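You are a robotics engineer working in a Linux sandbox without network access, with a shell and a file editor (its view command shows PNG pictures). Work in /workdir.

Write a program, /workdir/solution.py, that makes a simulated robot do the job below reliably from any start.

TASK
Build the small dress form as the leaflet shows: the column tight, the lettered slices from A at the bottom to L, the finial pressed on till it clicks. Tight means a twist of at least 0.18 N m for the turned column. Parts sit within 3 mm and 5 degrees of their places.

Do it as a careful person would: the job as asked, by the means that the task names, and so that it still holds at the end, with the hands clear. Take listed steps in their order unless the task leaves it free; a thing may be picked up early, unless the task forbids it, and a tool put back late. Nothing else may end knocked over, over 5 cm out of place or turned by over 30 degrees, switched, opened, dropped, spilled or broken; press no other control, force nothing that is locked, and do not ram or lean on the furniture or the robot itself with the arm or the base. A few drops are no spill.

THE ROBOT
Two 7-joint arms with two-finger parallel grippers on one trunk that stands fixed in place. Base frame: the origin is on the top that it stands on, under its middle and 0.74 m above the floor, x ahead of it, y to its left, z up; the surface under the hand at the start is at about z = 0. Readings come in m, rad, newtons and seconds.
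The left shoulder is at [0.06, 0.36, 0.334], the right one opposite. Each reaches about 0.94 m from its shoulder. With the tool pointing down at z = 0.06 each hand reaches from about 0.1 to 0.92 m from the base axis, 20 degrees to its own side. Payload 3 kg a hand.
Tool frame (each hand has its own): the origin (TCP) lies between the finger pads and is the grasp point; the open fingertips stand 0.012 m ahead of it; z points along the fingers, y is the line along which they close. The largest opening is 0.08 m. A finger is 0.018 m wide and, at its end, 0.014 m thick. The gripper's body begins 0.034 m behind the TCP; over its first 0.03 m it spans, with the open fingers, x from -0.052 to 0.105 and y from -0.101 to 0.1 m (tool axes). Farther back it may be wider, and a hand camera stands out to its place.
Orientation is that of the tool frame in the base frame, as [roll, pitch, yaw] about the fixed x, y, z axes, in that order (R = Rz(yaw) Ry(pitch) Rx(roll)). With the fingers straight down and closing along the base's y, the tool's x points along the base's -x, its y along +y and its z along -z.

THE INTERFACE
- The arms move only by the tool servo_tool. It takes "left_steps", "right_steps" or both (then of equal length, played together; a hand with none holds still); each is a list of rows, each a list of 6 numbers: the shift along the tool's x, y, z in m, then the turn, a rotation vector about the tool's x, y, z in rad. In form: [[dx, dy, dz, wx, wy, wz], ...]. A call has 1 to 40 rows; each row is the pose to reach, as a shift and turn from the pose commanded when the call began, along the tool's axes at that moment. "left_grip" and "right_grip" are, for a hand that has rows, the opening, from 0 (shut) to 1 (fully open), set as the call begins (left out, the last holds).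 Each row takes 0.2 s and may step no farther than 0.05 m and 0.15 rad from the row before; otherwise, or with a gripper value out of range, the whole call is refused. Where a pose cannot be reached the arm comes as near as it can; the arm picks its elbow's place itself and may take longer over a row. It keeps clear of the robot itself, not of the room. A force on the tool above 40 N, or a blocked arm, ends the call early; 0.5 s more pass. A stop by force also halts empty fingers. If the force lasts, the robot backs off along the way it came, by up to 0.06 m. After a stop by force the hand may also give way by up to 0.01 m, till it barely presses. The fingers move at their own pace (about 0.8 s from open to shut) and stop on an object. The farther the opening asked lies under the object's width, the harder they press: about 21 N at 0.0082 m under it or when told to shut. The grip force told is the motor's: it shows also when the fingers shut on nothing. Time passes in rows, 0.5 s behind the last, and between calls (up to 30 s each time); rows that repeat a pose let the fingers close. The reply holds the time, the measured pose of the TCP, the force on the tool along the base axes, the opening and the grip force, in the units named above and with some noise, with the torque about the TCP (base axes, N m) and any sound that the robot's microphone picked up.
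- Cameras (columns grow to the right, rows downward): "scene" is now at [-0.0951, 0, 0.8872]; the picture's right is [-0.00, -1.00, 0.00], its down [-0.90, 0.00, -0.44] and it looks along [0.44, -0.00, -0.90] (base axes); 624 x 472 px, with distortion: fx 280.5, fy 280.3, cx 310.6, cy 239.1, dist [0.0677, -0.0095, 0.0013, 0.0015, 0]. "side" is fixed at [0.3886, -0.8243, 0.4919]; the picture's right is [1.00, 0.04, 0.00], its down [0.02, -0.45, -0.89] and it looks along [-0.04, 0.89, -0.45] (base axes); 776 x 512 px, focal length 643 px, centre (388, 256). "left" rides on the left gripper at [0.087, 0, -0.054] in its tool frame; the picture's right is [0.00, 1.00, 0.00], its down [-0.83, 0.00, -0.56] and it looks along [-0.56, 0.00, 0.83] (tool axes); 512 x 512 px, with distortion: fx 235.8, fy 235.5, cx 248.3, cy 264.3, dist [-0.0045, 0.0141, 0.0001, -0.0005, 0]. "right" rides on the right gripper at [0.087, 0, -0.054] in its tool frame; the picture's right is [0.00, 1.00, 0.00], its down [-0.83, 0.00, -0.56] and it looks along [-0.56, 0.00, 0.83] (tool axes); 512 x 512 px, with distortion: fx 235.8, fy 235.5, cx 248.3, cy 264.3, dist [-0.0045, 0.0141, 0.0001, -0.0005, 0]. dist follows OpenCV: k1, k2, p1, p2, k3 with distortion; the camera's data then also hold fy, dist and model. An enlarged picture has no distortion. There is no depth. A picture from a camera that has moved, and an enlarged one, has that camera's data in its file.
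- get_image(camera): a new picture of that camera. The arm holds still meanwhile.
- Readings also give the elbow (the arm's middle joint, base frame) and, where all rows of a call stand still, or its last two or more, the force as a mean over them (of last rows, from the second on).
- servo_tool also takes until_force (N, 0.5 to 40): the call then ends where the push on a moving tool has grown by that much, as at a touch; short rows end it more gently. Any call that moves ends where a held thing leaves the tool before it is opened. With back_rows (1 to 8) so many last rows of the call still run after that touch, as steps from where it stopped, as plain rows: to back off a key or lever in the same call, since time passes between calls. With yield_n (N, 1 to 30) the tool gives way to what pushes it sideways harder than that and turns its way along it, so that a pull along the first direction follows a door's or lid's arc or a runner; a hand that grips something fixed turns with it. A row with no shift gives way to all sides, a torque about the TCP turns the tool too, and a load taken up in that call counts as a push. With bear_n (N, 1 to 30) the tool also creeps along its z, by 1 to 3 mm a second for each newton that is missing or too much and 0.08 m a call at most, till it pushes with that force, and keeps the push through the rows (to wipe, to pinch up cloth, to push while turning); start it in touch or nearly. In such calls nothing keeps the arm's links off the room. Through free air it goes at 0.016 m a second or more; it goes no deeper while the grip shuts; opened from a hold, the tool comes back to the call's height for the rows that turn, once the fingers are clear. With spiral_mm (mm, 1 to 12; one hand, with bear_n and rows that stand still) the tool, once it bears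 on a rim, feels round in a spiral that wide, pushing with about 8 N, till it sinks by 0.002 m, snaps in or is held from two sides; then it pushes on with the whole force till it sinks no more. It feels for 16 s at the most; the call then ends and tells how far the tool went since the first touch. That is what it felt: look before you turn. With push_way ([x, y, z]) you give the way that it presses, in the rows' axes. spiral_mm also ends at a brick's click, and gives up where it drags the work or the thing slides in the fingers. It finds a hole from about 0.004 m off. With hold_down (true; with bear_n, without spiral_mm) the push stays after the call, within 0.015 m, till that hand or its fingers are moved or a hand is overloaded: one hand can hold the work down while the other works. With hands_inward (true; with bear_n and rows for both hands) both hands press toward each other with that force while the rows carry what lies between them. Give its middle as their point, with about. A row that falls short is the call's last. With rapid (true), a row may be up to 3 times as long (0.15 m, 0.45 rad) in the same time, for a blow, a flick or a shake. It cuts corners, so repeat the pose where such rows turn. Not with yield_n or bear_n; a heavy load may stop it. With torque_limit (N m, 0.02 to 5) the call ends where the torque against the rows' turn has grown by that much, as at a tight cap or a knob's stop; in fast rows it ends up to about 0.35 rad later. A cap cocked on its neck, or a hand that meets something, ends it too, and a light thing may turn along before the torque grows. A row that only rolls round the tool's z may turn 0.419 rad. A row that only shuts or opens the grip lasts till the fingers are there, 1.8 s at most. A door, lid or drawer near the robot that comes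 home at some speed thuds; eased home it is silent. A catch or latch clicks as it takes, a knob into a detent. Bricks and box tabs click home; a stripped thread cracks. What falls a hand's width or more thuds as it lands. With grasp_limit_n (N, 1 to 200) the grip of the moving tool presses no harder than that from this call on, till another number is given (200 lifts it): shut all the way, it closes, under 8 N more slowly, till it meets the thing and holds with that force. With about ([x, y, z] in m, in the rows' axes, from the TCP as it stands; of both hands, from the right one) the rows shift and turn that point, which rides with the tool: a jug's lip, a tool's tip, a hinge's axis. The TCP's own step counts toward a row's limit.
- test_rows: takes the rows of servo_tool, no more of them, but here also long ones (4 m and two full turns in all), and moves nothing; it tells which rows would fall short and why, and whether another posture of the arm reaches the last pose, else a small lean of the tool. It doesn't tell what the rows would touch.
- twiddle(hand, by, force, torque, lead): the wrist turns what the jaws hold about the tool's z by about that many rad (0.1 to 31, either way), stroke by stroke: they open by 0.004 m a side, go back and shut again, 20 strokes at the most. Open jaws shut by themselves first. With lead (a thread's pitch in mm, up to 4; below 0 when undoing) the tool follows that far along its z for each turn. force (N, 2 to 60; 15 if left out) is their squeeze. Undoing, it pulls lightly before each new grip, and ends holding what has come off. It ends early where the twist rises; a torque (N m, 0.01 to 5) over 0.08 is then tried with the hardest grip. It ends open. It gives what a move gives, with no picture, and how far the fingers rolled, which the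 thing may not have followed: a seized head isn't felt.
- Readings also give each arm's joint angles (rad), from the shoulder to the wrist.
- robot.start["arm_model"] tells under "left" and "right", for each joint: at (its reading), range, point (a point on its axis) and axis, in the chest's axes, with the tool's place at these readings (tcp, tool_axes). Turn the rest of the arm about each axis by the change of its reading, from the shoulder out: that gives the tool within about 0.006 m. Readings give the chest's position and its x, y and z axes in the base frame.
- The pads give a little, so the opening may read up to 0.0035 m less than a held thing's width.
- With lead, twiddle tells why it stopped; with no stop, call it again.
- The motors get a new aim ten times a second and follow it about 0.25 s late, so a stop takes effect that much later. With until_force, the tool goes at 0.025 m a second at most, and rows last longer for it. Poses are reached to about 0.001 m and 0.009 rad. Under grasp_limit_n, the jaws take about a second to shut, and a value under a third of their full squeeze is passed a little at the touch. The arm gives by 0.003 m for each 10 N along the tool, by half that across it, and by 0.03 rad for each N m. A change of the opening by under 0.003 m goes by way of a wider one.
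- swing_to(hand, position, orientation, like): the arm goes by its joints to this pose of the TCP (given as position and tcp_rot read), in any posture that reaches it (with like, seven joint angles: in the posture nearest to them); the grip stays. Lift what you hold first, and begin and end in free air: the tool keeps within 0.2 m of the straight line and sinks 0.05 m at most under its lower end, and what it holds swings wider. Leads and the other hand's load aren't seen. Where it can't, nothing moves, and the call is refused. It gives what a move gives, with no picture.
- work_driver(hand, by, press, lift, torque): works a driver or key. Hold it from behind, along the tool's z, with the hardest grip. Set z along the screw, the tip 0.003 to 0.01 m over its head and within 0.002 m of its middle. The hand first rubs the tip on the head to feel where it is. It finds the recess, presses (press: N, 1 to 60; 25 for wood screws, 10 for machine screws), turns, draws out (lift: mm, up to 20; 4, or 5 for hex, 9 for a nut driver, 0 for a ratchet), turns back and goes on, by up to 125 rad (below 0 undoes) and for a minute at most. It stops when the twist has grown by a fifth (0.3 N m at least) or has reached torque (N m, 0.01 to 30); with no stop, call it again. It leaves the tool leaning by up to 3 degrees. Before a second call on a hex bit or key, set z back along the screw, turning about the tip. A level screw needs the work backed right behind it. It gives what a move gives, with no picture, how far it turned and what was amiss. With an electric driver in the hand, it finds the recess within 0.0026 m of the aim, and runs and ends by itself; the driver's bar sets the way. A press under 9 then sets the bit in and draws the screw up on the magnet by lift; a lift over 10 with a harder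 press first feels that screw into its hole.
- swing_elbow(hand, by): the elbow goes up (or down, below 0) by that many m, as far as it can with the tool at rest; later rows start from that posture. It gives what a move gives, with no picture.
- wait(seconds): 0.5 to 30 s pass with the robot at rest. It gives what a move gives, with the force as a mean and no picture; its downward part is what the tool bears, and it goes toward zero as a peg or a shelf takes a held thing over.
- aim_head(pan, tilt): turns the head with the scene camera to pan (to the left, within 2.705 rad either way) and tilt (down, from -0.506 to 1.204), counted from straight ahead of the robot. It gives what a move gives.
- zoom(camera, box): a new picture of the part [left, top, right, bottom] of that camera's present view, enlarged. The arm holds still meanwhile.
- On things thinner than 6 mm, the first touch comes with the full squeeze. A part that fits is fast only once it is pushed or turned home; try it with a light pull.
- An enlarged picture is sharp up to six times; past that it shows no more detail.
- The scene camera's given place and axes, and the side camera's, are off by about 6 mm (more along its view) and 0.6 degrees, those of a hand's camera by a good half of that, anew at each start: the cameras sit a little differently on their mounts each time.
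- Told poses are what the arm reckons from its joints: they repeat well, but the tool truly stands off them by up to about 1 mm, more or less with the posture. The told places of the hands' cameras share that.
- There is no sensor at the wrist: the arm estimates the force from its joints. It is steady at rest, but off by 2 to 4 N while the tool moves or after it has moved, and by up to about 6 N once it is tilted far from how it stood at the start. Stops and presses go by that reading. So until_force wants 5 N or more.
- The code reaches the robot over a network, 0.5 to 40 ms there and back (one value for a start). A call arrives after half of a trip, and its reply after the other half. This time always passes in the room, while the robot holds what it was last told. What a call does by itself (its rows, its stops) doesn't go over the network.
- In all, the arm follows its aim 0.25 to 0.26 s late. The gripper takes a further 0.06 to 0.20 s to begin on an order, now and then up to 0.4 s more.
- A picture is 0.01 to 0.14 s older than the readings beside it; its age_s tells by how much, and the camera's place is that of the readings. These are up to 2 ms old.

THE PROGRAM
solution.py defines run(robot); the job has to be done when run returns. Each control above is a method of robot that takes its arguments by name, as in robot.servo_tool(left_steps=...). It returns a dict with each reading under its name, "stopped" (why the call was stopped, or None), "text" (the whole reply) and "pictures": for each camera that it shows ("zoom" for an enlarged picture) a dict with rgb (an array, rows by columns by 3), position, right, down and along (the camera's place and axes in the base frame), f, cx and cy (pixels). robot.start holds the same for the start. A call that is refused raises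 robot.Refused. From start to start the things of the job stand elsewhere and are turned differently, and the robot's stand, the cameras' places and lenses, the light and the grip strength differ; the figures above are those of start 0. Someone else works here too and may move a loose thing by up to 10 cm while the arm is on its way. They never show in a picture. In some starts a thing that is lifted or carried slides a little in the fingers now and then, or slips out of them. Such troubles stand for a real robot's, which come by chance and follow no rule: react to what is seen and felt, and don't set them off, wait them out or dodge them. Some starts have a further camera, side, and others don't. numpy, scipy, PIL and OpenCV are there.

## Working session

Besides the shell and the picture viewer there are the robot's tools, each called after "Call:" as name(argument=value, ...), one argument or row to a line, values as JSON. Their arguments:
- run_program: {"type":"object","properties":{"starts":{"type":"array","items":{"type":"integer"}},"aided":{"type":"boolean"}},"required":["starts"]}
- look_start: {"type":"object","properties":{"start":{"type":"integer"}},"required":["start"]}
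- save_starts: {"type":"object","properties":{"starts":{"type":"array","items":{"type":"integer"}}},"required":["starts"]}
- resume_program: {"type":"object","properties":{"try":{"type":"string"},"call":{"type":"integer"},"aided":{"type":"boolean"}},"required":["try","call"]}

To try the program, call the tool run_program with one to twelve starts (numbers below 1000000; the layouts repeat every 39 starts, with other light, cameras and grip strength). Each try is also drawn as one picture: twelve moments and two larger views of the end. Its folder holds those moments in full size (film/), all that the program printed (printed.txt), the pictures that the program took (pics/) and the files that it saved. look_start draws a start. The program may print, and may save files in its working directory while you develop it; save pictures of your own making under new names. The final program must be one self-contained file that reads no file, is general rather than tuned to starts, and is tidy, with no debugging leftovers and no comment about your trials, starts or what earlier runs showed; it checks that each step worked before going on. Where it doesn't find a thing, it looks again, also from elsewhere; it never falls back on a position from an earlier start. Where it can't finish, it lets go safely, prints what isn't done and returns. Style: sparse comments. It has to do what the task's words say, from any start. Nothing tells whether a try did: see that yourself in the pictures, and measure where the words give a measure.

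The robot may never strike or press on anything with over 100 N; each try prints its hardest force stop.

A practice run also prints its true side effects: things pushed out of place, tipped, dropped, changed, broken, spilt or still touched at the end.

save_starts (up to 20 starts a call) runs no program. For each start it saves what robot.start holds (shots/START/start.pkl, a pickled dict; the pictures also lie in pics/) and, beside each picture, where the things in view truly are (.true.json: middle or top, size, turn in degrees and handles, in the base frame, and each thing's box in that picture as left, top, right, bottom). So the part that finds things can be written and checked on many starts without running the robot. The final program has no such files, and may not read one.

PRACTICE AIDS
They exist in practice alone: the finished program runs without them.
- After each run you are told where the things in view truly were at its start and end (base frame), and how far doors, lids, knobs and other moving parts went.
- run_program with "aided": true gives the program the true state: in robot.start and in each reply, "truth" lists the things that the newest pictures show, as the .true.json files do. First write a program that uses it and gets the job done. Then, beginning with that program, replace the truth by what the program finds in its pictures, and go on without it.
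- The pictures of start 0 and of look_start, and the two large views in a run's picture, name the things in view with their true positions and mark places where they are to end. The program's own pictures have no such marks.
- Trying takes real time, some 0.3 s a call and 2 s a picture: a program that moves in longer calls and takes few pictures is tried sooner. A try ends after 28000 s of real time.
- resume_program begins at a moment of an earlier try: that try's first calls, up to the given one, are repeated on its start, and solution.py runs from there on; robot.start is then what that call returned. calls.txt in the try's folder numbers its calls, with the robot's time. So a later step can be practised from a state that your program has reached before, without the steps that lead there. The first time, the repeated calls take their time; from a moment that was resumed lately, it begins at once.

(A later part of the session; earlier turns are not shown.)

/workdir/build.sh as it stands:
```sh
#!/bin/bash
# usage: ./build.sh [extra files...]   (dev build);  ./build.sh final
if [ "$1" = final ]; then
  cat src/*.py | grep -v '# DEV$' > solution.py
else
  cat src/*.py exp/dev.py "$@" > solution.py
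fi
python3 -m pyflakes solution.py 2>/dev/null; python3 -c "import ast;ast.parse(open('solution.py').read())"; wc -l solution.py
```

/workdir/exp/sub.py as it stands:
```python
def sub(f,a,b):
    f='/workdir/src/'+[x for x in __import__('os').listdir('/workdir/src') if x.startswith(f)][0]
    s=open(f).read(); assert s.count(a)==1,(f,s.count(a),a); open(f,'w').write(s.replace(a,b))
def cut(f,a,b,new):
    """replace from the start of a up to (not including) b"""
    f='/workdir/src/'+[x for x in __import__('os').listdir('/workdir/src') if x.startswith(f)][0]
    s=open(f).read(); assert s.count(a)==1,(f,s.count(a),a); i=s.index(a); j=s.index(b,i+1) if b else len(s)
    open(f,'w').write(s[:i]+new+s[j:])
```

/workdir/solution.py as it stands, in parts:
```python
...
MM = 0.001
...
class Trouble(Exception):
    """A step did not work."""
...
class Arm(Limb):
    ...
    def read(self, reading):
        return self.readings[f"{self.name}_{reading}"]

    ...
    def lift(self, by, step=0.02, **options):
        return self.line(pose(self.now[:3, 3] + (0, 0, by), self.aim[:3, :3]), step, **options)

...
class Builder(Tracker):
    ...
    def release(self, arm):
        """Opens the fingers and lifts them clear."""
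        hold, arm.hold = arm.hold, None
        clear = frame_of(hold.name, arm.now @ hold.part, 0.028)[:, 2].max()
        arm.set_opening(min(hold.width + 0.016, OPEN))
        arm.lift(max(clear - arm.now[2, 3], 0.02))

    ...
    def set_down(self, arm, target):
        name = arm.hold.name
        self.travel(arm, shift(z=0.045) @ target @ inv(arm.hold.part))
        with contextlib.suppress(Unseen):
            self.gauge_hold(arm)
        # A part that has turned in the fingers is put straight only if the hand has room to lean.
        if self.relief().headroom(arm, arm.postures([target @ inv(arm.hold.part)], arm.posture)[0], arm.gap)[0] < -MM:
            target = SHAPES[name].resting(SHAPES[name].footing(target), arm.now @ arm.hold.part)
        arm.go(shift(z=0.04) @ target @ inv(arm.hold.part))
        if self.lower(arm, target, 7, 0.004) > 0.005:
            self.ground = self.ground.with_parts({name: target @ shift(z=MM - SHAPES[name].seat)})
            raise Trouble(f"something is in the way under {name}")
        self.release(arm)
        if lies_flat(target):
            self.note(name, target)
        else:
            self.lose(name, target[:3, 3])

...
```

```bash
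cd /workdir && sed -n 393,424p runs/040_start232/log.txt | cut -c1-175; grep -A30 "PLAN finial left 12.2" runs/040_start233/log.txt | grep -E "measure|PLAN" | cut -c1-170; ls runs/040_start233/m10[3-6]*
```

```text
[  529]   403.1 l servo [346.7, 429.4, 180.5] yaw -2.75 gap 64.0 G 0.0 F [0.0, 0.1, -0.2] M [-0.648, -0.578, 0.539, 3.018, 0.459, 0.681, -3.295]
[  530]    measure 58 D 0.59 [347.5, 430.4, 135.2] yaw -157.7 up [-0.007, -0.007, 1.0] moved [0.1, 0.1, -0.2, -3.5, 8.7, -0.9] 
[  530] STEP E t 403.1
[  531] PLAN E left 5.2 grip 3 lean 0.0 use 1 [285.0, 615.5, 0.0] yaw 90.0 up [0.0, 0.0, 1.0]
[  532]   405.0 l servo [346.8, 429.4, 180.3] yaw -2.75 gap 51.0 G 0.0 F [0.3, 0.0, 0.0] M [-0.648, -0.576, 0.539, 3.018, 0.459, 0.681, -3.297]
[  533]   405.7 l servo [346.4, 429.6, 200.5] yaw -2.75 gap 51.0 G 0.1 F [-0.6, -0.2, 0.7] M [-0.637, -0.651, 0.51, 3.002, 0.436, 0.771, -3.29]
[  535]   410.2 l swing [496.8, 626.5, 54.0] yaw 0.06 gap 51.0 G 0.1 F [0.1, -0.7, -0.1] M [-0.546, 0.426, -0.002, 2.339, 0.005, 0.379, -0.492]
[  540]    measure 59 E 0.59 [494.7, 627.1, 0.3] yaw 93.4 up [-0.0, 0.002, 1.0] moved [1.4, 1.7, 0.3, 0.7, -0.5, 1.1] 
[  540]   411.0 l servo [494.6, 627.8, 38.2] yaw 0.06 gap 51.0 G 0.2 F [0.0, 0.0, 0.8] M [-0.55, 0.466, -0.002, 2.332, 0.005, 0.344, -0.497]
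[  541]   412.1 l servo [494.5, 627.7, 25.6] yaw 0.06 gap 51.0 G 0.0 F [0.2, -0.5, 0.6] M [-0.55, 0.501, -0.002, 2.323, 0.005, 0.319, -0.497]
[  542]    measure 60 E 0.55 [494.3, 627.1, 0.7] yaw 93.5 up [-0.011, -0.001, 1.0] moved [0.1, 0.4, 0.4, -11.1, -0.7, 2.2] 
[  544]   413.8 l servo [494.5, 627.6, 25.5] yaw 0.06 gap 35.9 G 33.2 F [0.3, -0.6, 0.6] M [-0.55, 0.501, -0.002, 2.323, 0.005, 0.318, -0.497]
[  545]   414.9 l servo [494.2, 627.3, 55.9] yaw 0.06 gap 35.9 G 33.3 F [1.2, -1.2, -1.3] M [-0.548, 0.419, -0.002, 2.346, 0.005, 0.379, -0.497]
[  546]   416.6 l swing [285.4, 616.2, 110.0] yaw 0.00 gap 35.9 G 33.3 F [-0.4, 0.4, -0.5] M [-0.754, -0.087, -0.101, 2.911, -0.028, 0.318, -0.827]
[  547]   417.5 l servo [285.3, 616.5, 69.0] yaw 0.00 gap 35.9 G 32.9 F [0.1, -0.4, 0.7] M [-0.742, 0.087, -0.094, 2.892, 0.052, 0.162, -0.885]
[  548]    measure 61 E 0.6 [285.2, 615.5, 44.6] yaw 90.5 up [0.0, 0.005, 1.0] moved [-0.3, -0.1, 0.4, 0.5, 6.1, 5.2] 
[  549]   418.3 l servo [285.3, 616.1, 65.6] yaw -0.01 gap 35.9 G 33.5 F [0.3, -0.8, 1.4] M [-0.838, 0.103, -0.009, 2.89, 0.01, 0.148, -0.864]
[  552]   421.4 l servo [284.4, 616.0, 25.2] yaw -0.01 gap 35.9 G 33.2 F [0.6, -0.4, 0.5] M [-0.848, 0.278, 0.0, 2.854, 0.017, 0.009, -0.871] stopped in row 12 (left hand): th
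[  553]   422.3 l servo [284.4, 615.9, 25.2] yaw -0.01 gap 52.1 G 0.1 F [0.7, -0.2, 1.5] M [-0.848, 0.278, 0.002, 2.854, 0.017, 0.01, -0.871] stopped in row 1 (left hand): the
[  554]   423.7 l servo [284.4, 615.9, 48.1] yaw -0.01 gap 50.0 G 0.0 F [0.7, 0.3, -0.4] M [-0.845, 0.176, -0.003, 2.88, 0.014, 0.084, -0.869]
[  554] STEP E t 423.7
[  554] PLAN E left 1.6 grip 0 lean 0.0 use 2 [347.5, 430.6, 146.4] yaw -157.7 up [0.0, 0.0, 1.0]
[  555]   424.8 l servo [284.4, 615.9, 48.1] yaw -0.01 gap 57.0 G 0.2 F [0.9, 0.3, -0.4] M [-0.845, 0.176, -0.003, 2.88, 0.014, 0.084, -0.869]
[  556]   427.6 l swing [285.9, 615.2, 54.1] yaw -1.57 gap 57.0 G 0.1 F [0.5, -0.3, -0.4] M [-0.895, 0.152, 0.038, 2.882, -0.033, 0.108, -2.396]
[  557]    measure 62 E 0.67 [284.6, 614.2, 0.2] yaw 90.1 up [0.0, -0.002, 1.0] moved [-1.3, 0.4, 0.2, 0.3, -2.2, 0.9] 
[  558]   428.4 l servo [285.0, 614.8, 37.7] yaw -1.57 gap 57.0 G 0.0 F [1.2, -0.1, 0.5] M [-0.883, 0.222, 0.021, 2.869, -0.047, 0.051, -2.384]
[  559]   429.9 l servo [285.4, 614.2, 14.1] yaw -1.57 gap 57.0 G 0.1 F [0.1, -1.4, 0.7] M [-0.866, 0.326, 0.003, 2.841, -0.058, -0.026, -2.374]
[  560]    measure 63 E 0.59 [284.7, 614.4, 0.3] yaw 90.1 up [0.0, -0.001, 1.0] moved [0.2, -0.1, 0.1, 0.1, -0.9, 0.1] 
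[  561]   431.6 l servo [285.3, 614.1, 14.1] yaw -1.57 gap 42.4 G 33.0 F [0.2, -1.4, 0.6] M [-0.866, 0.325, 0.003, 2.843, -0.058, -0.026, -2.374]
[  562]   432.7 l servo [285.2, 613.9, 43.6] yaw -1.57 gap 42.4 G 33.4 F [1.2, -0.6, -0.4] M [-0.895, 0.195, 0.033, 2.876, -0.058, 0.07, -2.375]
[  566]   436.9 l swing [398.8, 451.9, 245.1] yaw 0.39 gap 42.4 G 33.3 F [1.5, 0.6, -0.2] M [-0.264, -0.489, 0.0, 2.805, 0.0, 0.822, 0.124]
[  567]   437.6 l servo [397.0, 452.5, 205.2] yaw 0.39 gap 42.4 G 32.5 F [1.1, 0.0, -0.1] M [-0.265, -0.396, -0.003, 2.854, -0.002, 0.681, 0.122]
[  781] PLAN finial left 12.2 grip 4.4 lean 0.93 use 1 [345.0, -161.1, 0.0] yaw 135.0 up [0.0, 0.0, 1.0]
[  787]    measure 103 finial 0.84 [340.4, -409.7, -0.8] yaw -10.2 up [-0.0, 0.0, 1.0] moved [0.6, 0.6, -0.4, -0.1, -0.1, -0.0] 
[  790]    measure 104 finial 0.81 [340.6, -409.7, -0.2] yaw -10.2 up [0.0, -0.0, 1.0] moved [0.1, 0.1, 0.3, 0.0, 0.1, -0.0] 
[  800]    measure 105 finial 0.86 [344.4, -161.4, 45.2] yaw 134.8 up [0.02, 0.001, 1.0] moved [0.3, 0.4, 0.2, 14.0, -15.7, 0.1] 
[  805] PLAN finial left 0.3 grip 0 lean 0.0 use 2 [368.9, 28.9, 279.5] yaw 45.0 up [0.0, 0.0, 1.0]
[  810]    measure 106 finial 0.78 [345.7, -162.0, -0.8] yaw 34.9 up [0.001, 0.001, 1.0] moved [0.1, -1.1, -0.8, 0.0, 1.1, -0.0] 
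runs/040_start233/m103_finial.jpg
runs/040_start233/m104_finial.jpg
runs/040_start233/m105_finial.jpg
runs/040_start233/m106_finial.jpg
```

```bash
cd /workdir && python3 - <<'E'
exec(open('/workdir/exp/sub.py').read())
sub('k','''            raise Trouble(f"something is in the way under {name}")
        self.release(arm)
''','''            raise Trouble(f"something is in the way under {name}")
        arm.lift(MM)
        self.release(arm)
''')
E
./build.sh final && grep -cE "log\(\"|dump\(|spy|truth|checkpoint|DEV|pickle" solution.py; cp solution.py old/final_v2.py; sed -n '/def screw/,/def press/p' solution.py
```

```text
2018 solution.py
0
    def screw(self):
        """Runs the column down in long strokes, till it is seated and the twist stops stroke after stroke."""
        arm, yaw, stroke = self.longest_stroke()
        grip, proud, stops, twist = upright_grips("column")[0], 0.004, 0, FIRM

        def first_pose():
            return tool_pose(self.built["column"][:3, 3] + grip.tool[:3, 3] + (0, 0, proud), yaw)

        arm.set_opening(grip.opening)
        self.travel(arm, shift(z=0.04) @ first_pose())
        self.make_way(arm, arm.posture + np.outer((-0.6, 0, 0.6), (-1, 0, 1, 0, -0.5, 0, 0)))
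        for _ in range(5 + int(50 / stroke)):
            proud = self.gauge_tower(arm, "column", proud)
            arm.go(first_pose())
            arm.settle(first_pose(), (0, 0, 0), 0.8 * MM)
            try:
                arm.set_opening(0)
                # Bearing down keeps the foot from turning along.
                arm.lift(-0.002)
                if arm.read("contact_force")[2] < 10:
                    arm.lift(-0.002)
                sink = np.clip(proud, 0, PITCH * stroke / (2 * np.pi))
                rolled = arm.roll(stroke, 0.08 if stops else 0.15 if proud < 1.6 * MM else 0.4, sink, torque_limit=twist)
            finally:
                arm.set_opening(grip.opening)
            self.turns += rolled / (2 * np.pi)
            seated, run_down = proud < 2 * MM, self.turns > THREAD_TURNS
            stops = stops + 1 if seated and rolled < stroke - 0.1 else 0
            # A stop before the thread's end may be mere rubbing; no stop after it means that the fingers slide.
            if stops >= (2 if run_down else 6):
                self.unfastened.remove("column")
                return arm.lift(0.045)
            if seated and run_down and not stops:
                twist = max(twist - 0.04, TIGHT)
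            arm.roll(-rolled, 0.4)
        raise Trouble("the column does not come tight")

    def press(self):
```

Call:
run_program(
  starts=[235,236,237,238,240,249,259,267,269,271,272,279],
)

```text
start 235: the program ran to its end; ended at 718 s after 597 calls; force stops 0; side effects: none; picture: runs/041_start235/film.png
truly, at the start (base frame, m): form foot middle [0.371, 0.14, 0.022], turned -83.0 degrees; column collar middle [0.363, 0.509, 0.005], turned -135.0 degrees; hip plate middle [0.493, 0.139, 0.011], turned -99.0 degrees; form slice middle [0.366, 0.304, 0.01], turned -110.0 degrees; form slice middle [0.119, -0.111, 0.01], turned -137.0 degrees; form slice middle [0.264, 0.362, 0.01], turned 179.0 degrees; form slice middle [0.377, 0.01, 0.01], turned 21.0 degrees; form slice middle [0.468, 0.43, 0.01], turned 155.0 degrees; form slice middle [0.488, -0.127, 0.01], turned -33.0 degrees; form slice middle [0.484, 0.28, 0.01], turned 126.0 degrees; form slice middle [0.279, -0.025, 0.01], turned -89.0 degrees; form slice middle [0.364, 0.414, 0.01], turned -77.0 degrees; form slice middle [0.371, -0.121, 0.01], turned -57.0 degrees; form slice middle [0.252, 0.247, 0.01], turned 76.0 degrees; form slice middle [0.488, 0.022, 0.011], turned -45.0 degrees; form neck middle [0.23, 0.461, 0.019], turned 36.0 degrees
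truly, at the end (base frame, m): form foot middle [0.371, 0.14, 0.022], turned -81.0 degrees; column collar middle [0.371, 0.14, 0.027], turned 87.0 degrees; hip plate middle [0.372, 0.139, 0.092], turned -136.0 degrees; form slice middle [0.372, 0.139, 0.106], turned -136.0 degrees; form slice middle [0.373, 0.139, 0.119], turned -135.0 degrees; form slice middle [0.372, 0.139, 0.132], turned -136.0 degrees; form slice middle [0.372, 0.14, 0.145], turned -136.0 degrees; form slice middle [0.371, 0.141, 0.158], turned -136.0 degrees; form slice middle [0.371, 0.141, 0.171], turned -136.0 degrees; form slice middle [0.371, 0.142, 0.184], turned -136.0 degrees; form slice middle [0.37, 0.143, 0.197], turned -136.0 degrees; form slice middle [0.369, 0.144, 0.21], turned -136.0 degrees; form slice middle [0.37, 0.142, 0.223], turned -136.0 degrees; form slice middle [0.372, 0.14, 0.236], turned -136.0 degrees; form slice middle [0.373, 0.14, 0.25], turned -136.0 degrees; form neck middle [0.372, 0.141, 0.271], turned -90.0 degrees
Trying again: neck has moved or fallen.
The dress form is built.

start 236: the program ran to its end; ended at 589 s after 517 calls; force stops 0; side effects: none; picture: runs/041_start236/film.png
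truly, at the start (base frame, m): form foot middle [0.362, 0.132, 0.022], turned 176.0 degrees; column collar middle [0.192, 0.151, 0.005], turned -28.0 degrees; hip plate middle [0.482, 0.144, 0.011], turned -110.0 degrees; form slice middle [0.362, 0.293, 0.01], turned -101.0 degrees; form slice middle [0.211, -0.147, 0.01], turned 122.0 degrees; form slice middle [0.249, 0.405, 0.01], turned -89.0 degrees; form slice middle [0.325, 0.01, 0.01], turned -155.0 degrees; form slice middle [0.467, 0.403, 0.01], turned 164.0 degrees; form slice middle [0.497, -0.148, 0.01], turned -109.0 degrees; form slice middle [0.453, 0.306, 0.01], turned 120.0 degrees; form slice middle [0.122, -0.028, 0.01], turned 77.0 degrees; form slice middle [0.362, 0.437, 0.01], turned -73.0 degrees; form slice middle [0.375, -0.109, 0.01], turned 143.0 degrees; form slice middle [0.179, 0.239, 0.01], turned 60.0 degrees; form slice middle [0.48, 0.04, 0.011], turned 107.0 degrees; form neck middle [0.201, 0.498, 0.019], turned -175.0 degrees
truly, at the end (base frame, m): form foot middle [0.362, 0.132, 0.022], turned 177.0 degrees; column collar middle [0.362, 0.132, 0.027], turned -104.0 degrees; hip plate middle [0.363, 0.13, 0.092], turned -135.0 degrees; form slice middle [0.363, 0.13, 0.106], turned -135.0 degrees; form slice middle [0.364, 0.13, 0.119], turned -136.0 degrees; form slice middle [0.364, 0.131, 0.132], turned -136.0 degrees; form slice middle [0.363, 0.131, 0.145], turned -136.0 degrees; form slice middle [0.362, 0.132, 0.158], turned -136.0 degrees; form slice middle [0.362, 0.132, 0.171], turned -136.0 degrees; form slice middle [0.361, 0.132, 0.184], turned -136.0 degrees; form slice middle [0.361, 0.133, 0.197], turned -136.0 degrees; form slice middle [0.359, 0.135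, 0.21], turned -136.0 degrees; form slice middle [0.361, 0.133, 0.223], turned -136.0 degrees; form slice middle [0.363, 0.131, 0.236], turned -136.0 degrees; form slice middle [0.364, 0.131, 0.25], turned -136.0 degrees; form neck middle [0.363, 0.132, 0.271], turned 94.0 degrees
The dress form is built.

start 237: the program ran to its end; ended at 566 s after 481 calls; force stops 0; side effects: none; picture: runs/041_start237/film.png
truly, at the start (base frame, m): form foot middle [0.46, 0.081, 0.022], turned -173.0 degrees; column collar middle [0.273, -0.068, 0.005], turned 163.0 degrees; hip plate middle [0.454, 0.405, 0.011], turned 11.0 degrees; form slice middle [0.335, 0.19, 0.01], turned -176.0 degrees; form slice middle [0.164, -0.194, 0.01], turned -84.0 degrees; form slice middle [0.197, 0.389, 0.01], turned 158.0 degrees; form slice middle [0.358, -0.06, 0.01], turned 105.0 degrees; form slice middle [0.5, 0.309, 0.01], turned -123.0 degrees; form slice middle [0.408, -0.197, 0.01], turned 64.0 degrees; form slice middle [0.428, 0.201, 0.01], turned 115.0 degrees; form slice middle [0.158, 0.001, 0.01], turned 52.0 degrees; form slice middle [0.361, 0.3, 0.01], turned -97.0 degrees; form slice middle [0.306, -0.257, 0.01], turned 148.0 degrees; form slice middle [0.163, 0.118, 0.01], turned -130.0 degrees; form slice middle [0.493, -0.114, 0.011], turned 8.0 degrees; form neck middle [0.29, 0.331, 0.019], turned 28.0 degrees
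truly, at the end (base frame, m): form foot middle [0.46, 0.081, 0.022], turned -173.0 degrees; column collar middle [0.461, 0.081, 0.027], turned 154.0 degrees; hip plate middle [0.461, 0.082, 0.092], turned -22.0 degrees; form slice middle [0.462, 0.083, 0.106], turned -22.0 degrees; form slice middle [0.462, 0.084, 0.119], turned -22.0 degrees; form slice middle [0.462, 0.083, 0.132], turned -22.0 degrees; form slice middle [0.461, 0.082, 0.145], turned -22.0 degrees; form slice middle [0.46, 0.081, 0.158], turned -22.0 degrees; form slice middle [0.46, 0.081, 0.171], turned -22.0 degrees; form slice middle [0.461, 0.08, 0.184], turned -22.0 degrees; form slice middle [0.46, 0.079, 0.197], turned -23.0 degrees; form slice middle [0.46, 0.077, 0.21], turned -23.0 degrees; form slice middle [0.461, 0.079, 0.223], turned -23.0 degrees; form slice middle [0.462, 0.082, 0.236], turned -23.0 degrees; form slice middle [0.461, 0.083, 0.25], turned -23.0 degrees; form neck middle [0.461, 0.082, 0.271], turned 13.0 degrees
The dress form is built.

start 238: the program ran to its end; ended at 656 s after 556 calls; force stops 0; side effects: none; picture: runs/041_start238/film.png
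truly, at the start (base frame, m): form foot middle [0.362, 0.105, 0.022], turned -80.0 degrees; column collar middle [0.499, 0.295, 0.005], turned -90.0 degrees; hip plate middle [0.495, 0.097, 0.011], turned -102.0 degrees; form slice middle [0.313, 0.252, 0.01], turned -106.0 degrees; form slice middle [0.191, -0.227, 0.01], turned -8.0 degrees; form slice middle [0.287, 0.387, 0.01], turned 166.0 degrees; form slice middle [0.377, -0.025, 0.01], turned -180.0 degrees; form slice middle [0.499, 0.4, 0.01], turned -105.0 degrees; form slice middle [0.534, -0.174, 0.01], turned 86.0 degrees; form slice middle [0.49, 0.198, 0.01], turned -72.0 degrees; form slice middle [0.098, 0.028, 0.01], turned 60.0 degrees; form slice middle [0.399, 0.396, 0.01], turned 28.0 degrees; form slice middle [0.334, -0.117, 0.01], turned -68.0 degrees; form slice middle [0.136, 0.166, 0.01], turned 144.0 degrees; form slice middle [0.436, -0.099, 0.011], turned 159.0 degrees; form neck middle [0.183, 0.41, 0.019], turned -77.0 degrees
truly, at the end (base frame, m): form foot middle [0.362, 0.105, 0.022], turned -79.0 degrees; column collar middle [0.362, 0.104, 0.027], turned -125.0 degrees; hip plate middle [0.362, 0.103, 0.092], turned 179.0 degrees; form slice middle [0.362, 0.103, 0.106], turned 179.0 degrees; form slice middle [0.362, 0.102, 0.119], turned 179.0 degrees; form slice middle [0.362, 0.103, 0.132], turned 179.0 degrees; form slice middle [0.362, 0.103, 0.145], turned 179.0 degrees; form slice middle [0.362, 0.104, 0.158], turned 179.0 degrees; form slice middle [0.362, 0.105, 0.171], turned 179.0 degrees; form slice middle [0.362, 0.106, 0.184], turned 179.0 degrees; form slice middle [0.362, 0.106, 0.197], turned 179.0 degrees; form slice middle [0.362, 0.109, 0.21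], turned 179.0 degrees; form slice middle [0.362, 0.107, 0.223], turned 179.0 degrees; form slice middle [0.362, 0.103, 0.236], turned 179.0 degrees; form slice middle [0.362, 0.102, 0.25], turned 179.0 degrees; form neck middle [0.362, 0.104, 0.271], turned -146.0 degrees
Trying again: I has moved or fallen.
The dress form is built.

start 240: the program ran to its end; ended at 668 s after 599 calls; force stops 0; side effects: none; picture: runs/041_start240/film.png
truly, at the start (base frame, m): form foot middle [0.354, 0.446, 0.022], turned -95.0 degrees; column collar middle [0.279, 0.3, 0.005], turned 86.0 degrees; hip plate middle [0.49, 0.446, 0.011], turned -76.0 degrees; form slice middle [0.373, 0.576, 0.01], turned -87.0 degrees; form slice middle [0.221, 0.15, 0.01], turned -98.0 degrees; form slice middle [0.184, 0.74, 0.01], turned 1.0 degrees; form slice middle [0.373, 0.276, 0.01], turned -165.0 degrees; form slice middle [0.481, 0.688, 0.01], turned 153.0 degrees; form slice middle [0.521, 0.169, 0.01], turned 48.0 degrees; form slice middle [0.483, 0.601, 0.01], turned 98.0 degrees; form slice middle [0.157, 0.249, 0.01], turned -13.0 degrees; form slice middle [0.318, 0.681, 0.01], turned 19.0 degrees; form slice middle [0.359, 0.166, 0.01], turned -21.0 degrees; form slice middle [0.137, 0.562, 0.01], turned 146.0 degrees; form slice middle [0.463, 0.257, 0.011], turned -114.0 degrees; form neck middle [0.272, 0.871, 0.019], turned -86.0 degrees
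truly, at the end (base frame, m): form foot middle [0.355, 0.446, 0.022], turned -93.0 degrees; column collar middle [0.355, 0.446, 0.027], turned 126.0 degrees; hip plate middle [0.356, 0.444, 0.092], turned -158.0 degrees; form slice middle [0.356, 0.444, 0.106], turned -158.0 degrees; form slice middle [0.356, 0.443, 0.119], turned -159.0 degrees; form slice middle [0.356, 0.444, 0.132], turned -159.0 degrees; form slice middle [0.356, 0.445, 0.145], turned -159.0 degrees; form slice middle [0.356, 0.447, 0.158], turned -159.0 degrees; form slice middle [0.356, 0.447, 0.171], turned -159.0 degrees; form slice middle [0.356, 0.448, 0.184], turned -159.0 degrees; form slice middle [0.355, 0.449, 0.197], turned -160.0 degrees; form slice middle [0.354, 0.45, 0.21], turned -160.0 degrees; form slice middle [0.355, 0.448, 0.223], turned -160.0 degrees; form slice middle [0.357, 0.445, 0.236], turned -160.0 degrees; form slice middle [0.357, 0.445, 0.25], turned -159.0 degrees; form neck middle [0.357, 0.446, 0.271], turned -133.0 degrees
Trying again: hip has moved or fallen.
The dress form is built.

start 249: the program ran to its end; ended at 642 s after 556 calls; force stops 0; side effects: none; picture: runs/041_start249/film.png
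truly, at the start (base frame, m): form foot middle [0.391, 0.04, 0.022], turned -91.0 degrees; column collar middle [0.251, 0.396, 0.005], turned 145.0 degrees; hip plate middle [0.496, 0.037, 0.011], turned -90.0 degrees; form slice middle [0.385, 0.186, 0.01], turned -3.0 degrees; form slice middle [0.11, -0.164, 0.01], turned -18.0 degrees; form slice middle [0.269, 0.249, 0.01], turned -108.0 degrees; form slice middle [0.317, -0.094, 0.01], turned -56.0 degrees; form slice middle [0.474, 0.289, 0.01], turned -1.0 degrees; form slice middle [0.409, -0.138, 0.01], turned 83.0 degrees; form slice middle [0.474, 0.154, 0.01], turned -106.0 degrees; form slice middle [0.208, -0.149, 0.01], turned 94.0 degrees; form slice middle [0.356, 0.375, 0.01], turned -11.0 degrees; form slice middle [0.33, -0.249, 0.01], turned -136.0 degrees; form slice middle [0.224, 0.051, 0.01], turned -25.0 degrees; form slice middle [0.487, -0.159, 0.011], turned 91.0 degrees; form neck middle [0.163, 0.276, 0.019], turned 126.0 degrees
truly, at the end (base frame, m): form foot middle [0.39, 0.04, 0.022], turned -89.0 degrees; column collar middle [0.39, 0.039, 0.027], turned -134.0 degrees; hip plate middle [0.392, 0.039, 0.092], turned -135.0 degrees; form slice middle [0.392, 0.039, 0.106], turned -135.0 degrees; form slice middle [0.392, 0.038, 0.119], turned -136.0 degrees; form slice middle [0.392, 0.039, 0.132], turned -136.0 degrees; form slice middle [0.391, 0.04, 0.145], turned -136.0 degrees; form slice middle [0.39, 0.04, 0.158], turned -135.0 degrees; form slice middle [0.39, 0.041, 0.171], turned -135.0 degrees; form slice middle [0.39, 0.041, 0.184], turned -135.0 degrees; form slice middle [0.389, 0.041, 0.197], turned -135.0 degrees; form slice middle [0.387, 0.042, 0.21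], turned -135.0 degrees; form slice middle [0.389, 0.041, 0.223], turned -135.0 degrees; form slice middle [0.391, 0.039, 0.236], turned -135.0 degrees; form slice middle [0.391, 0.038, 0.25], turned -135.0 degrees; form neck middle [0.39, 0.039, 0.271], turned 120.0 degrees
The dress form is built.

start 259: the program ran to its end; ended at 725 s after 596 calls; force stops 0; side effects: none; picture: runs/041_start259/film.png
truly, at the start (base frame, m): form foot middle [0.32, -0.02, 0.022], turned -114.0 degrees; column collar middle [0.108, 0.003, 0.005], turned -60.0 degrees; hip plate middle [0.447, -0.036, 0.011], turned -99.0 degrees; form slice middle [0.328, 0.123, 0.01], turned -89.0 degrees; form slice middle [0.244, -0.334, 0.01], turned -92.0 degrees; form slice middle [0.237, 0.31, 0.01], turned -3.0 degrees; form slice middle [0.329, -0.169, 0.01], turned -14.0 degrees; form slice middle [0.479, 0.263, 0.01], turned -79.0 degrees; form slice middle [0.425, -0.291, 0.01], turned -60.0 degrees; form slice middle [0.41, 0.129, 0.01], turned -117.0 degrees; form slice middle [0.082, -0.08, 0.01], turned -163.0 degrees; form slice middle [0.375, 0.264, 0.01], turned 50.0 degrees; form slice middle [0.325, -0.273, 0.01], turned -87.0 degrees; form slice middle [0.185, 0.05, 0.01], turned -95.0 degrees; form slice middle [0.424, -0.163, 0.011], turned 24.0 degrees; form neck middle [0.169, 0.396, 0.019], turned -70.0 degrees
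truly, at the end (base frame, m): form foot middle [0.32, -0.021, 0.022], turned -112.0 degrees; column collar middle [0.32, -0.02, 0.027], turned -115.0 degrees; hip plate middle [0.32, -0.022, 0.092], turned -179.0 degrees; form slice middle [0.32, -0.022, 0.106], turned -180.0 degrees; form slice middle [0.32, -0.023, 0.119], turned -180.0 degrees; form slice middle [0.32, -0.022, 0.132], turned -180.0 degrees; form slice middle [0.32, -0.021, 0.145], turned -180.0 degrees; form slice middle [0.32, -0.02, 0.158], turned -180.0 degrees; form slice middle [0.32, -0.02, 0.171], turned -180.0 degrees; form slice middle [0.321, -0.02, 0.184], turned -179.0 degrees; form slice middle [0.321, -0.019, 0.197], turned -179.0 degrees; form slice middle [0.32, -0.016, 0.21], turned -179.0 degrees; form slice middle [0.32, -0.019, 0.223], turned -179.0 degrees; form slice middle [0.32, -0.022, 0.236], turned -179.0 degrees; form slice middle [0.32, -0.023, 0.25], turned -179.0 degrees; form neck middle [0.32, -0.022, 0.271], turned -132.0 degrees
Trying again: K has moved or fallen.
The dress form is built.

start 267: the program ran to its end; ended at 681 s after 589 calls; force stops 0; side effects: none; picture: runs/041_start267/film.png
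truly, at the start (base frame, m): form foot middle [0.415, -0.109, 0.022], turned -79.0 degrees; column collar middle [0.402, 0.243, 0.005], turned -77.0 degrees; hip plate middle [0.258, -0.101, 0.011], turned 53.0 degrees; form slice middle [0.348, 0.037, 0.01], turned -99.0 degrees; form slice middle [0.216, -0.429, 0.01], turned 167.0 degrees; form slice middle [0.164, 0.109, 0.01], turned 125.0 degrees; form slice middle [0.332, -0.258, 0.01], turned -152.0 degrees; form slice middle [0.494, 0.099, 0.01], turned -106.0 degrees; form slice middle [0.486, -0.36, 0.01], turned -110.0 degrees; form slice middle [0.474, 0.007, 0.01], turned 172.0 degrees; form slice middle [0.178, -0.303, 0.01], turned 165.0 degrees; form slice middle [0.382, 0.162, 0.01], turned 72.0 degrees; form slice middle [0.317, -0.362, 0.01], turned -79.0 degrees; form slice middle [0.186, 0.0, 0.01], turned 3.0 degrees; form slice middle [0.442, -0.269, 0.011], turned -56.0 degrees; form neck middle [0.295, 0.152, 0.019], turned 50.0 degrees
truly, at the end (base frame, m): form foot middle [0.414, -0.109, 0.022], turned -77.0 degrees; column collar middle [0.415, -0.109, 0.027], turned -102.0 degrees; hip plate middle [0.414, -0.108, 0.092], turned 23.0 degrees; form slice middle [0.414, -0.108, 0.106], turned 23.0 degrees; form slice middle [0.414, -0.107, 0.119], turned 23.0 degrees; form slice middle [0.414, -0.108, 0.132], turned 23.0 degrees; form slice middle [0.415, -0.108, 0.145], turned 23.0 degrees; form slice middle [0.415, -0.109, 0.158], turned 23.0 degrees; form slice middle [0.416, -0.11, 0.171], turned 23.0 degrees; form slice middle [0.416, -0.111, 0.184], turned 23.0 degrees; form slice middle [0.417, -0.112, 0.197], turned 23.0 degrees; form slice middle [0.418, -0.114,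 0.21], turned 23.0 degrees; form slice middle [0.417, -0.112, 0.223], turned 22.0 degrees; form slice middle [0.416, -0.109, 0.236], turned 22.0 degrees; form slice middle [0.416, -0.108, 0.25], turned 22.0 degrees; form neck middle [0.417, -0.109, 0.271], turned 23.0 degrees
Trying again: something is in the way of the fingers at B.
Trying again: F has moved or fallen.
Trying again: it found no way there; nothing moved.
The dress form is built.

start 269: the program ran to its end; ended at 608 s after 529 calls; force stops 0; side effects: none; picture: runs/041_start269/film.png
truly, at the start (base frame, m): form foot middle [0.381, -0.059, 0.022], turned -94.0 degrees; column collar middle [0.165, -0.015, 0.005], turned 22.0 degrees; hip plate middle [0.499, -0.086, 0.011], turned -86.0 degrees; form slice middle [0.342, 0.076, 0.01], turned -65.0 degrees; form slice middle [0.096, -0.179, 0.01], turned 39.0 degrees; form slice middle [0.254, 0.289, 0.01], turned -48.0 degrees; form slice middle [0.384, -0.194, 0.01], turned -81.0 degrees; form slice middle [0.554, 0.241, 0.01], turned 30.0 degrees; form slice middle [0.403, -0.363, 0.01], turned 122.0 degrees; form slice middle [0.461, 0.101, 0.01], turned 169.0 degrees; form slice middle [0.253, -0.194, 0.01], turned -102.0 degrees; form slice middle [0.442, 0.236, 0.01], turned -169.0 degrees; form slice middle [0.303, -0.288, 0.01], turned -5.0 degrees; form slice middle [0.221, 0.09, 0.01], turned -101.0 degrees; form slice middle [0.506, -0.213, 0.011], turned 74.0 degrees; form neck middle [0.233, -0.018, 0.019], turned 71.0 degrees
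truly, at the end (base frame, m): form foot middle [0.38, -0.059, 0.022], turned -90.0 degrees; column collar middle [0.38, -0.059, 0.027], turned -24.0 degrees; hip plate middle [0.381, -0.06, 0.092], turned -158.0 degrees; form slice middle [0.381, -0.06, 0.106], turned -158.0 degrees; form slice middle [0.382, -0.061, 0.119], turned -158.0 degrees; form slice middle [0.382, -0.06, 0.132], turned -158.0 degrees; form slice middle [0.382, -0.059, 0.145], turned -158.0 degrees; form slice middle [0.381, -0.058, 0.158], turned -158.0 degrees; form slice middle [0.381, -0.057, 0.171], turned -158.0 degrees; form slice middle [0.381, -0.057, 0.184], turned -158.0 degrees; form slice middle [0.38, -0.056, 0.197], turned -158.0 degrees; form slice middle [0.379, -0.054, 0.21], turned -158.0 degrees; form slice middle [0.38, -0.056, 0.223], turned -158.0 degrees; form slice middle [0.382, -0.059, 0.236], turned -158.0 degrees; form slice middle [0.382, -0.059, 0.25], turned -158.0 degrees; form neck middle [0.381, -0.058, 0.271], turned 52.0 degrees
The dress form is built.

start 271: the program ran to its end; ended at 721 s after 636 calls; force stops 0; side effects: none; picture: runs/041_start271/film.png
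truly, at the start (base frame, m): form foot middle [0.342, 0.43, 0.022], turned -98.0 degrees; column collar middle [0.189, 0.665, 0.005], turned 92.0 degrees; hip plate middle [0.491, 0.452, 0.011], turned -63.0 degrees; form slice middle [0.316, 0.549, 0.01], turned -167.0 degrees; form slice middle [0.26, 0.128, 0.01], turned 59.0 degrees; form slice middle [0.281, 0.724, 0.01], turned 72.0 degrees; form slice middle [0.382, 0.258, 0.01], turned -98.0 degrees; form slice middle [0.495, 0.628, 0.01], turned 94.0 degrees; form slice middle [0.541, 0.162, 0.01], turned -180.0 degrees; form slice middle [0.421, 0.572, 0.01], turned -62.0 degrees; form slice middle [0.18, 0.28, 0.01], turned -169.0 degrees; form slice middle [0.382, 0.744, 0.01], turned -84.0 degrees; form slice middle [0.286, 0.28, 0.01], turned 32.0 degrees; form slice middle [0.169, 0.507, 0.01], turned -15.0 degrees; form slice middle [0.453, 0.284, 0.011], turned 82.0 degrees; form neck middle [0.372, 0.648, 0.019], turned 113.0 degrees
truly, at the end (base frame, m): form foot middle [0.346, 0.431, 0.022], turned -98.0 degrees; column collar middle [0.346, 0.431, 0.027], turned 75.0 degrees; hip plate middle [0.346, 0.429, 0.092], turned -157.0 degrees; form slice middle [0.346, 0.429, 0.106], turned -157.0 degrees; form slice middle [0.346, 0.428, 0.119], turned -158.0 degrees; form slice middle [0.346, 0.429, 0.132], turned -158.0 degrees; form slice middle [0.346, 0.431, 0.145], turned -158.0 degrees; form slice middle [0.346, 0.432, 0.158], turned -158.0 degrees; form slice middle [0.346, 0.432, 0.171], turned -158.0 degrees; form slice middle [0.346, 0.432, 0.184], turned -158.0 degrees; form slice middle [0.346, 0.433, 0.197], turned -158.0 degrees; form slice middle [0.345, 0.435, 0.21],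 turned -158.0 degrees; form slice middle [0.346, 0.433, 0.223], turned -158.0 degrees; form slice middle [0.347, 0.43, 0.236], turned -158.0 degrees; form slice middle [0.347, 0.429, 0.25], turned -158.0 degrees; form neck middle [0.347, 0.431, 0.271], turned 91.0 degrees
Trying again: the left hand fell short.
Trying again: collar has moved or fallen.
Trying again: the left hand fell short.
The dress form is built.

start 272: the program ran to its end; ended at 686 s after 585 calls; force stops 0; side effects: none; picture: runs/041_start272/film.png
truly, at the start (base frame, m): form foot middle [0.369, 0.029, 0.022], turned 74.0 degrees; column collar middle [0.143, -0.044, 0.005], turned -22.0 degrees; hip plate middle [0.493, 0.025, 0.011], turned -103.0 degrees; form slice middle [0.367, 0.189, 0.01], turned -93.0 degrees; form slice middle [0.135, -0.21, 0.01], turned 22.0 degrees; form slice middle [0.208, 0.277, 0.01], turned 83.0 degrees; form slice middle [0.375, -0.115, 0.01], turned -146.0 degrees; form slice middle [0.552, 0.381, 0.01], turned -157.0 degrees; form slice middle [0.41, -0.252, 0.01], turned 159.0 degrees; form slice middle [0.48, 0.189, 0.01], turned -138.0 degrees; form slice middle [0.237, -0.112, 0.01], turned -91.0 degrees; form slice middle [0.352, 0.328, 0.01], turned 178.0 degrees; form slice middle [0.31, -0.211, 0.01], turned 160.0 degrees; form slice middle [0.229, 0.115, 0.01], turned -58.0 degrees; form slice middle [0.468, -0.119, 0.011], turned -103.0 degrees; form neck middle [0.334, 0.432, 0.019], turned 110.0 degrees
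truly, at the end (base frame, m): form foot middle [0.369, 0.029, 0.022], turned 76.0 degrees; column collar middle [0.368, 0.029, 0.027], turned -51.0 degrees; hip plate middle [0.369, 0.031, 0.092], turned -23.0 degrees; form slice middle [0.369, 0.031, 0.106], turned -23.0 degrees; form slice middle [0.369, 0.032, 0.119], turned -23.0 degrees; form slice middle [0.369, 0.031, 0.132], turned -23.0 degrees; form slice middle [0.369, 0.03, 0.145], turned -23.0 degrees; form slice middle [0.368, 0.029, 0.158], turned -23.0 degrees; form slice middle [0.368, 0.029, 0.171], turned -23.0 degrees; form slice middle [0.367, 0.028, 0.184], turned -23.0 degrees; form slice middle [0.367, 0.027, 0.197], turned -23.0 degrees; form slice middle [0.366, 0.025, 0.21], turned -23.0 degrees; form slice middle [0.368, 0.027, 0.223], turned -23.0 degrees; form slice middle [0.369, 0.03, 0.236], turned -23.0 degrees; form slice middle [0.369, 0.031, 0.25], turned -23.0 degrees; form neck middle [0.368, 0.029, 0.271], turned 74.0 degrees
Trying again: hip has moved or fallen.
Trying again: D has moved or fallen.
The dress form is built.

start 279: the program ran to its end; ended at 668 s after 600 calls; force stops 0; side effects: none; picture: runs/041_start279/film.png
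truly, at the start (base frame, m): form foot middle [0.354, 0.446, 0.022], turned -95.0 degrees; column collar middle [0.279, 0.3, 0.005], turned 86.0 degrees; hip plate middle [0.49, 0.446, 0.011], turned -76.0 degrees; form slice middle [0.373, 0.576, 0.01], turned -87.0 degrees; form slice middle [0.221, 0.15, 0.01], turned -98.0 degrees; form slice middle [0.184, 0.74, 0.01], turned 1.0 degrees; form slice middle [0.373, 0.276, 0.01], turned -165.0 degrees; form slice middle [0.481, 0.688, 0.01], turned 153.0 degrees; form slice middle [0.521, 0.169, 0.01], turned 48.0 degrees; form slice middle [0.483, 0.601, 0.01], turned 98.0 degrees; form slice middle [0.157, 0.249, 0.01], turned -13.0 degrees; form slice middle [0.318, 0.681, 0.01], turned 19.0 degrees; form slice middle [0.359, 0.166, 0.01], turned -21.0 degrees; form slice middle [0.137, 0.562, 0.01], turned 146.0 degrees; form slice middle [0.463, 0.257, 0.011], turned -114.0 degrees; form neck middle [0.272, 0.871, 0.019], turned -86.0 degrees
truly, at the end (base frame, m): form foot middle [0.353, 0.446, 0.022], turned -91.0 degrees; column collar middle [0.354, 0.446, 0.027], turned 129.0 degrees; hip plate middle [0.355, 0.445, 0.092], turned -112.0 degrees; form slice middle [0.355, 0.444, 0.106], turned -112.0 degrees; form slice middle [0.356, 0.444, 0.119], turned -112.0 degrees; form slice middle [0.355, 0.444, 0.132], turned -112.0 degrees; form slice middle [0.354, 0.445, 0.145], turned -113.0 degrees; form slice middle [0.353, 0.446, 0.158], turned -113.0 degrees; form slice middle [0.353, 0.446, 0.171], turned -113.0 degrees; form slice middle [0.353, 0.447, 0.184], turned -113.0 degrees; form slice middle [0.352, 0.447, 0.197], turned -113.0 degrees; form slice middle [0.35, 0.447, 0.21],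 turned -113.0 degrees; form slice middle [0.353, 0.447, 0.223], turned -113.0 degrees; form slice middle [0.356, 0.446, 0.236], turned -113.0 degrees; form slice middle [0.357, 0.445, 0.25], turned -113.0 degrees; form neck middle [0.356, 0.446, 0.271], turned -131.0 degrees
The dress form is built.
```

```bash
cd /workdir && ls runs/041_start235/film | tail -4; ls runs/041_start235/pics | tail -2; python3 - <<'E'
import glob,cv2,numpy as np
tiles=[]
for d in sorted(glob.glob('runs/041_*')):
    f=sorted(glob.glob(d+'/pics/*.png')+glob.glob(d+'/pics/*.jpg'))[-1]
    im=cv2.resize(cv2.imread(f),(200,200),interpolation=cv2.INTER_AREA)
    film=cv2.imread(d+'/film.png')[400:600,987:1252]
    e=sorted(glob.glob(d+'/film/*'))
    cv2.putText(im,d[-3:],(4,18),0,0.6,(255,255,255),2)
    end=cv2.resize(film[50:130,50:170],(200,133),interpolation=cv2.INTER_CUBIC)
    tiles.append(np.vstack([im,end]))
cv2.imwrite('tmp/ends041.png',np.vstack([np.hstack(tiles[:6]),np.hstack(tiles[6:])]))
E
```

```text
08_399s.png
09_547s.png
10_640s.png
11_718s.png
646_zoom.json
646_zoom.png
```

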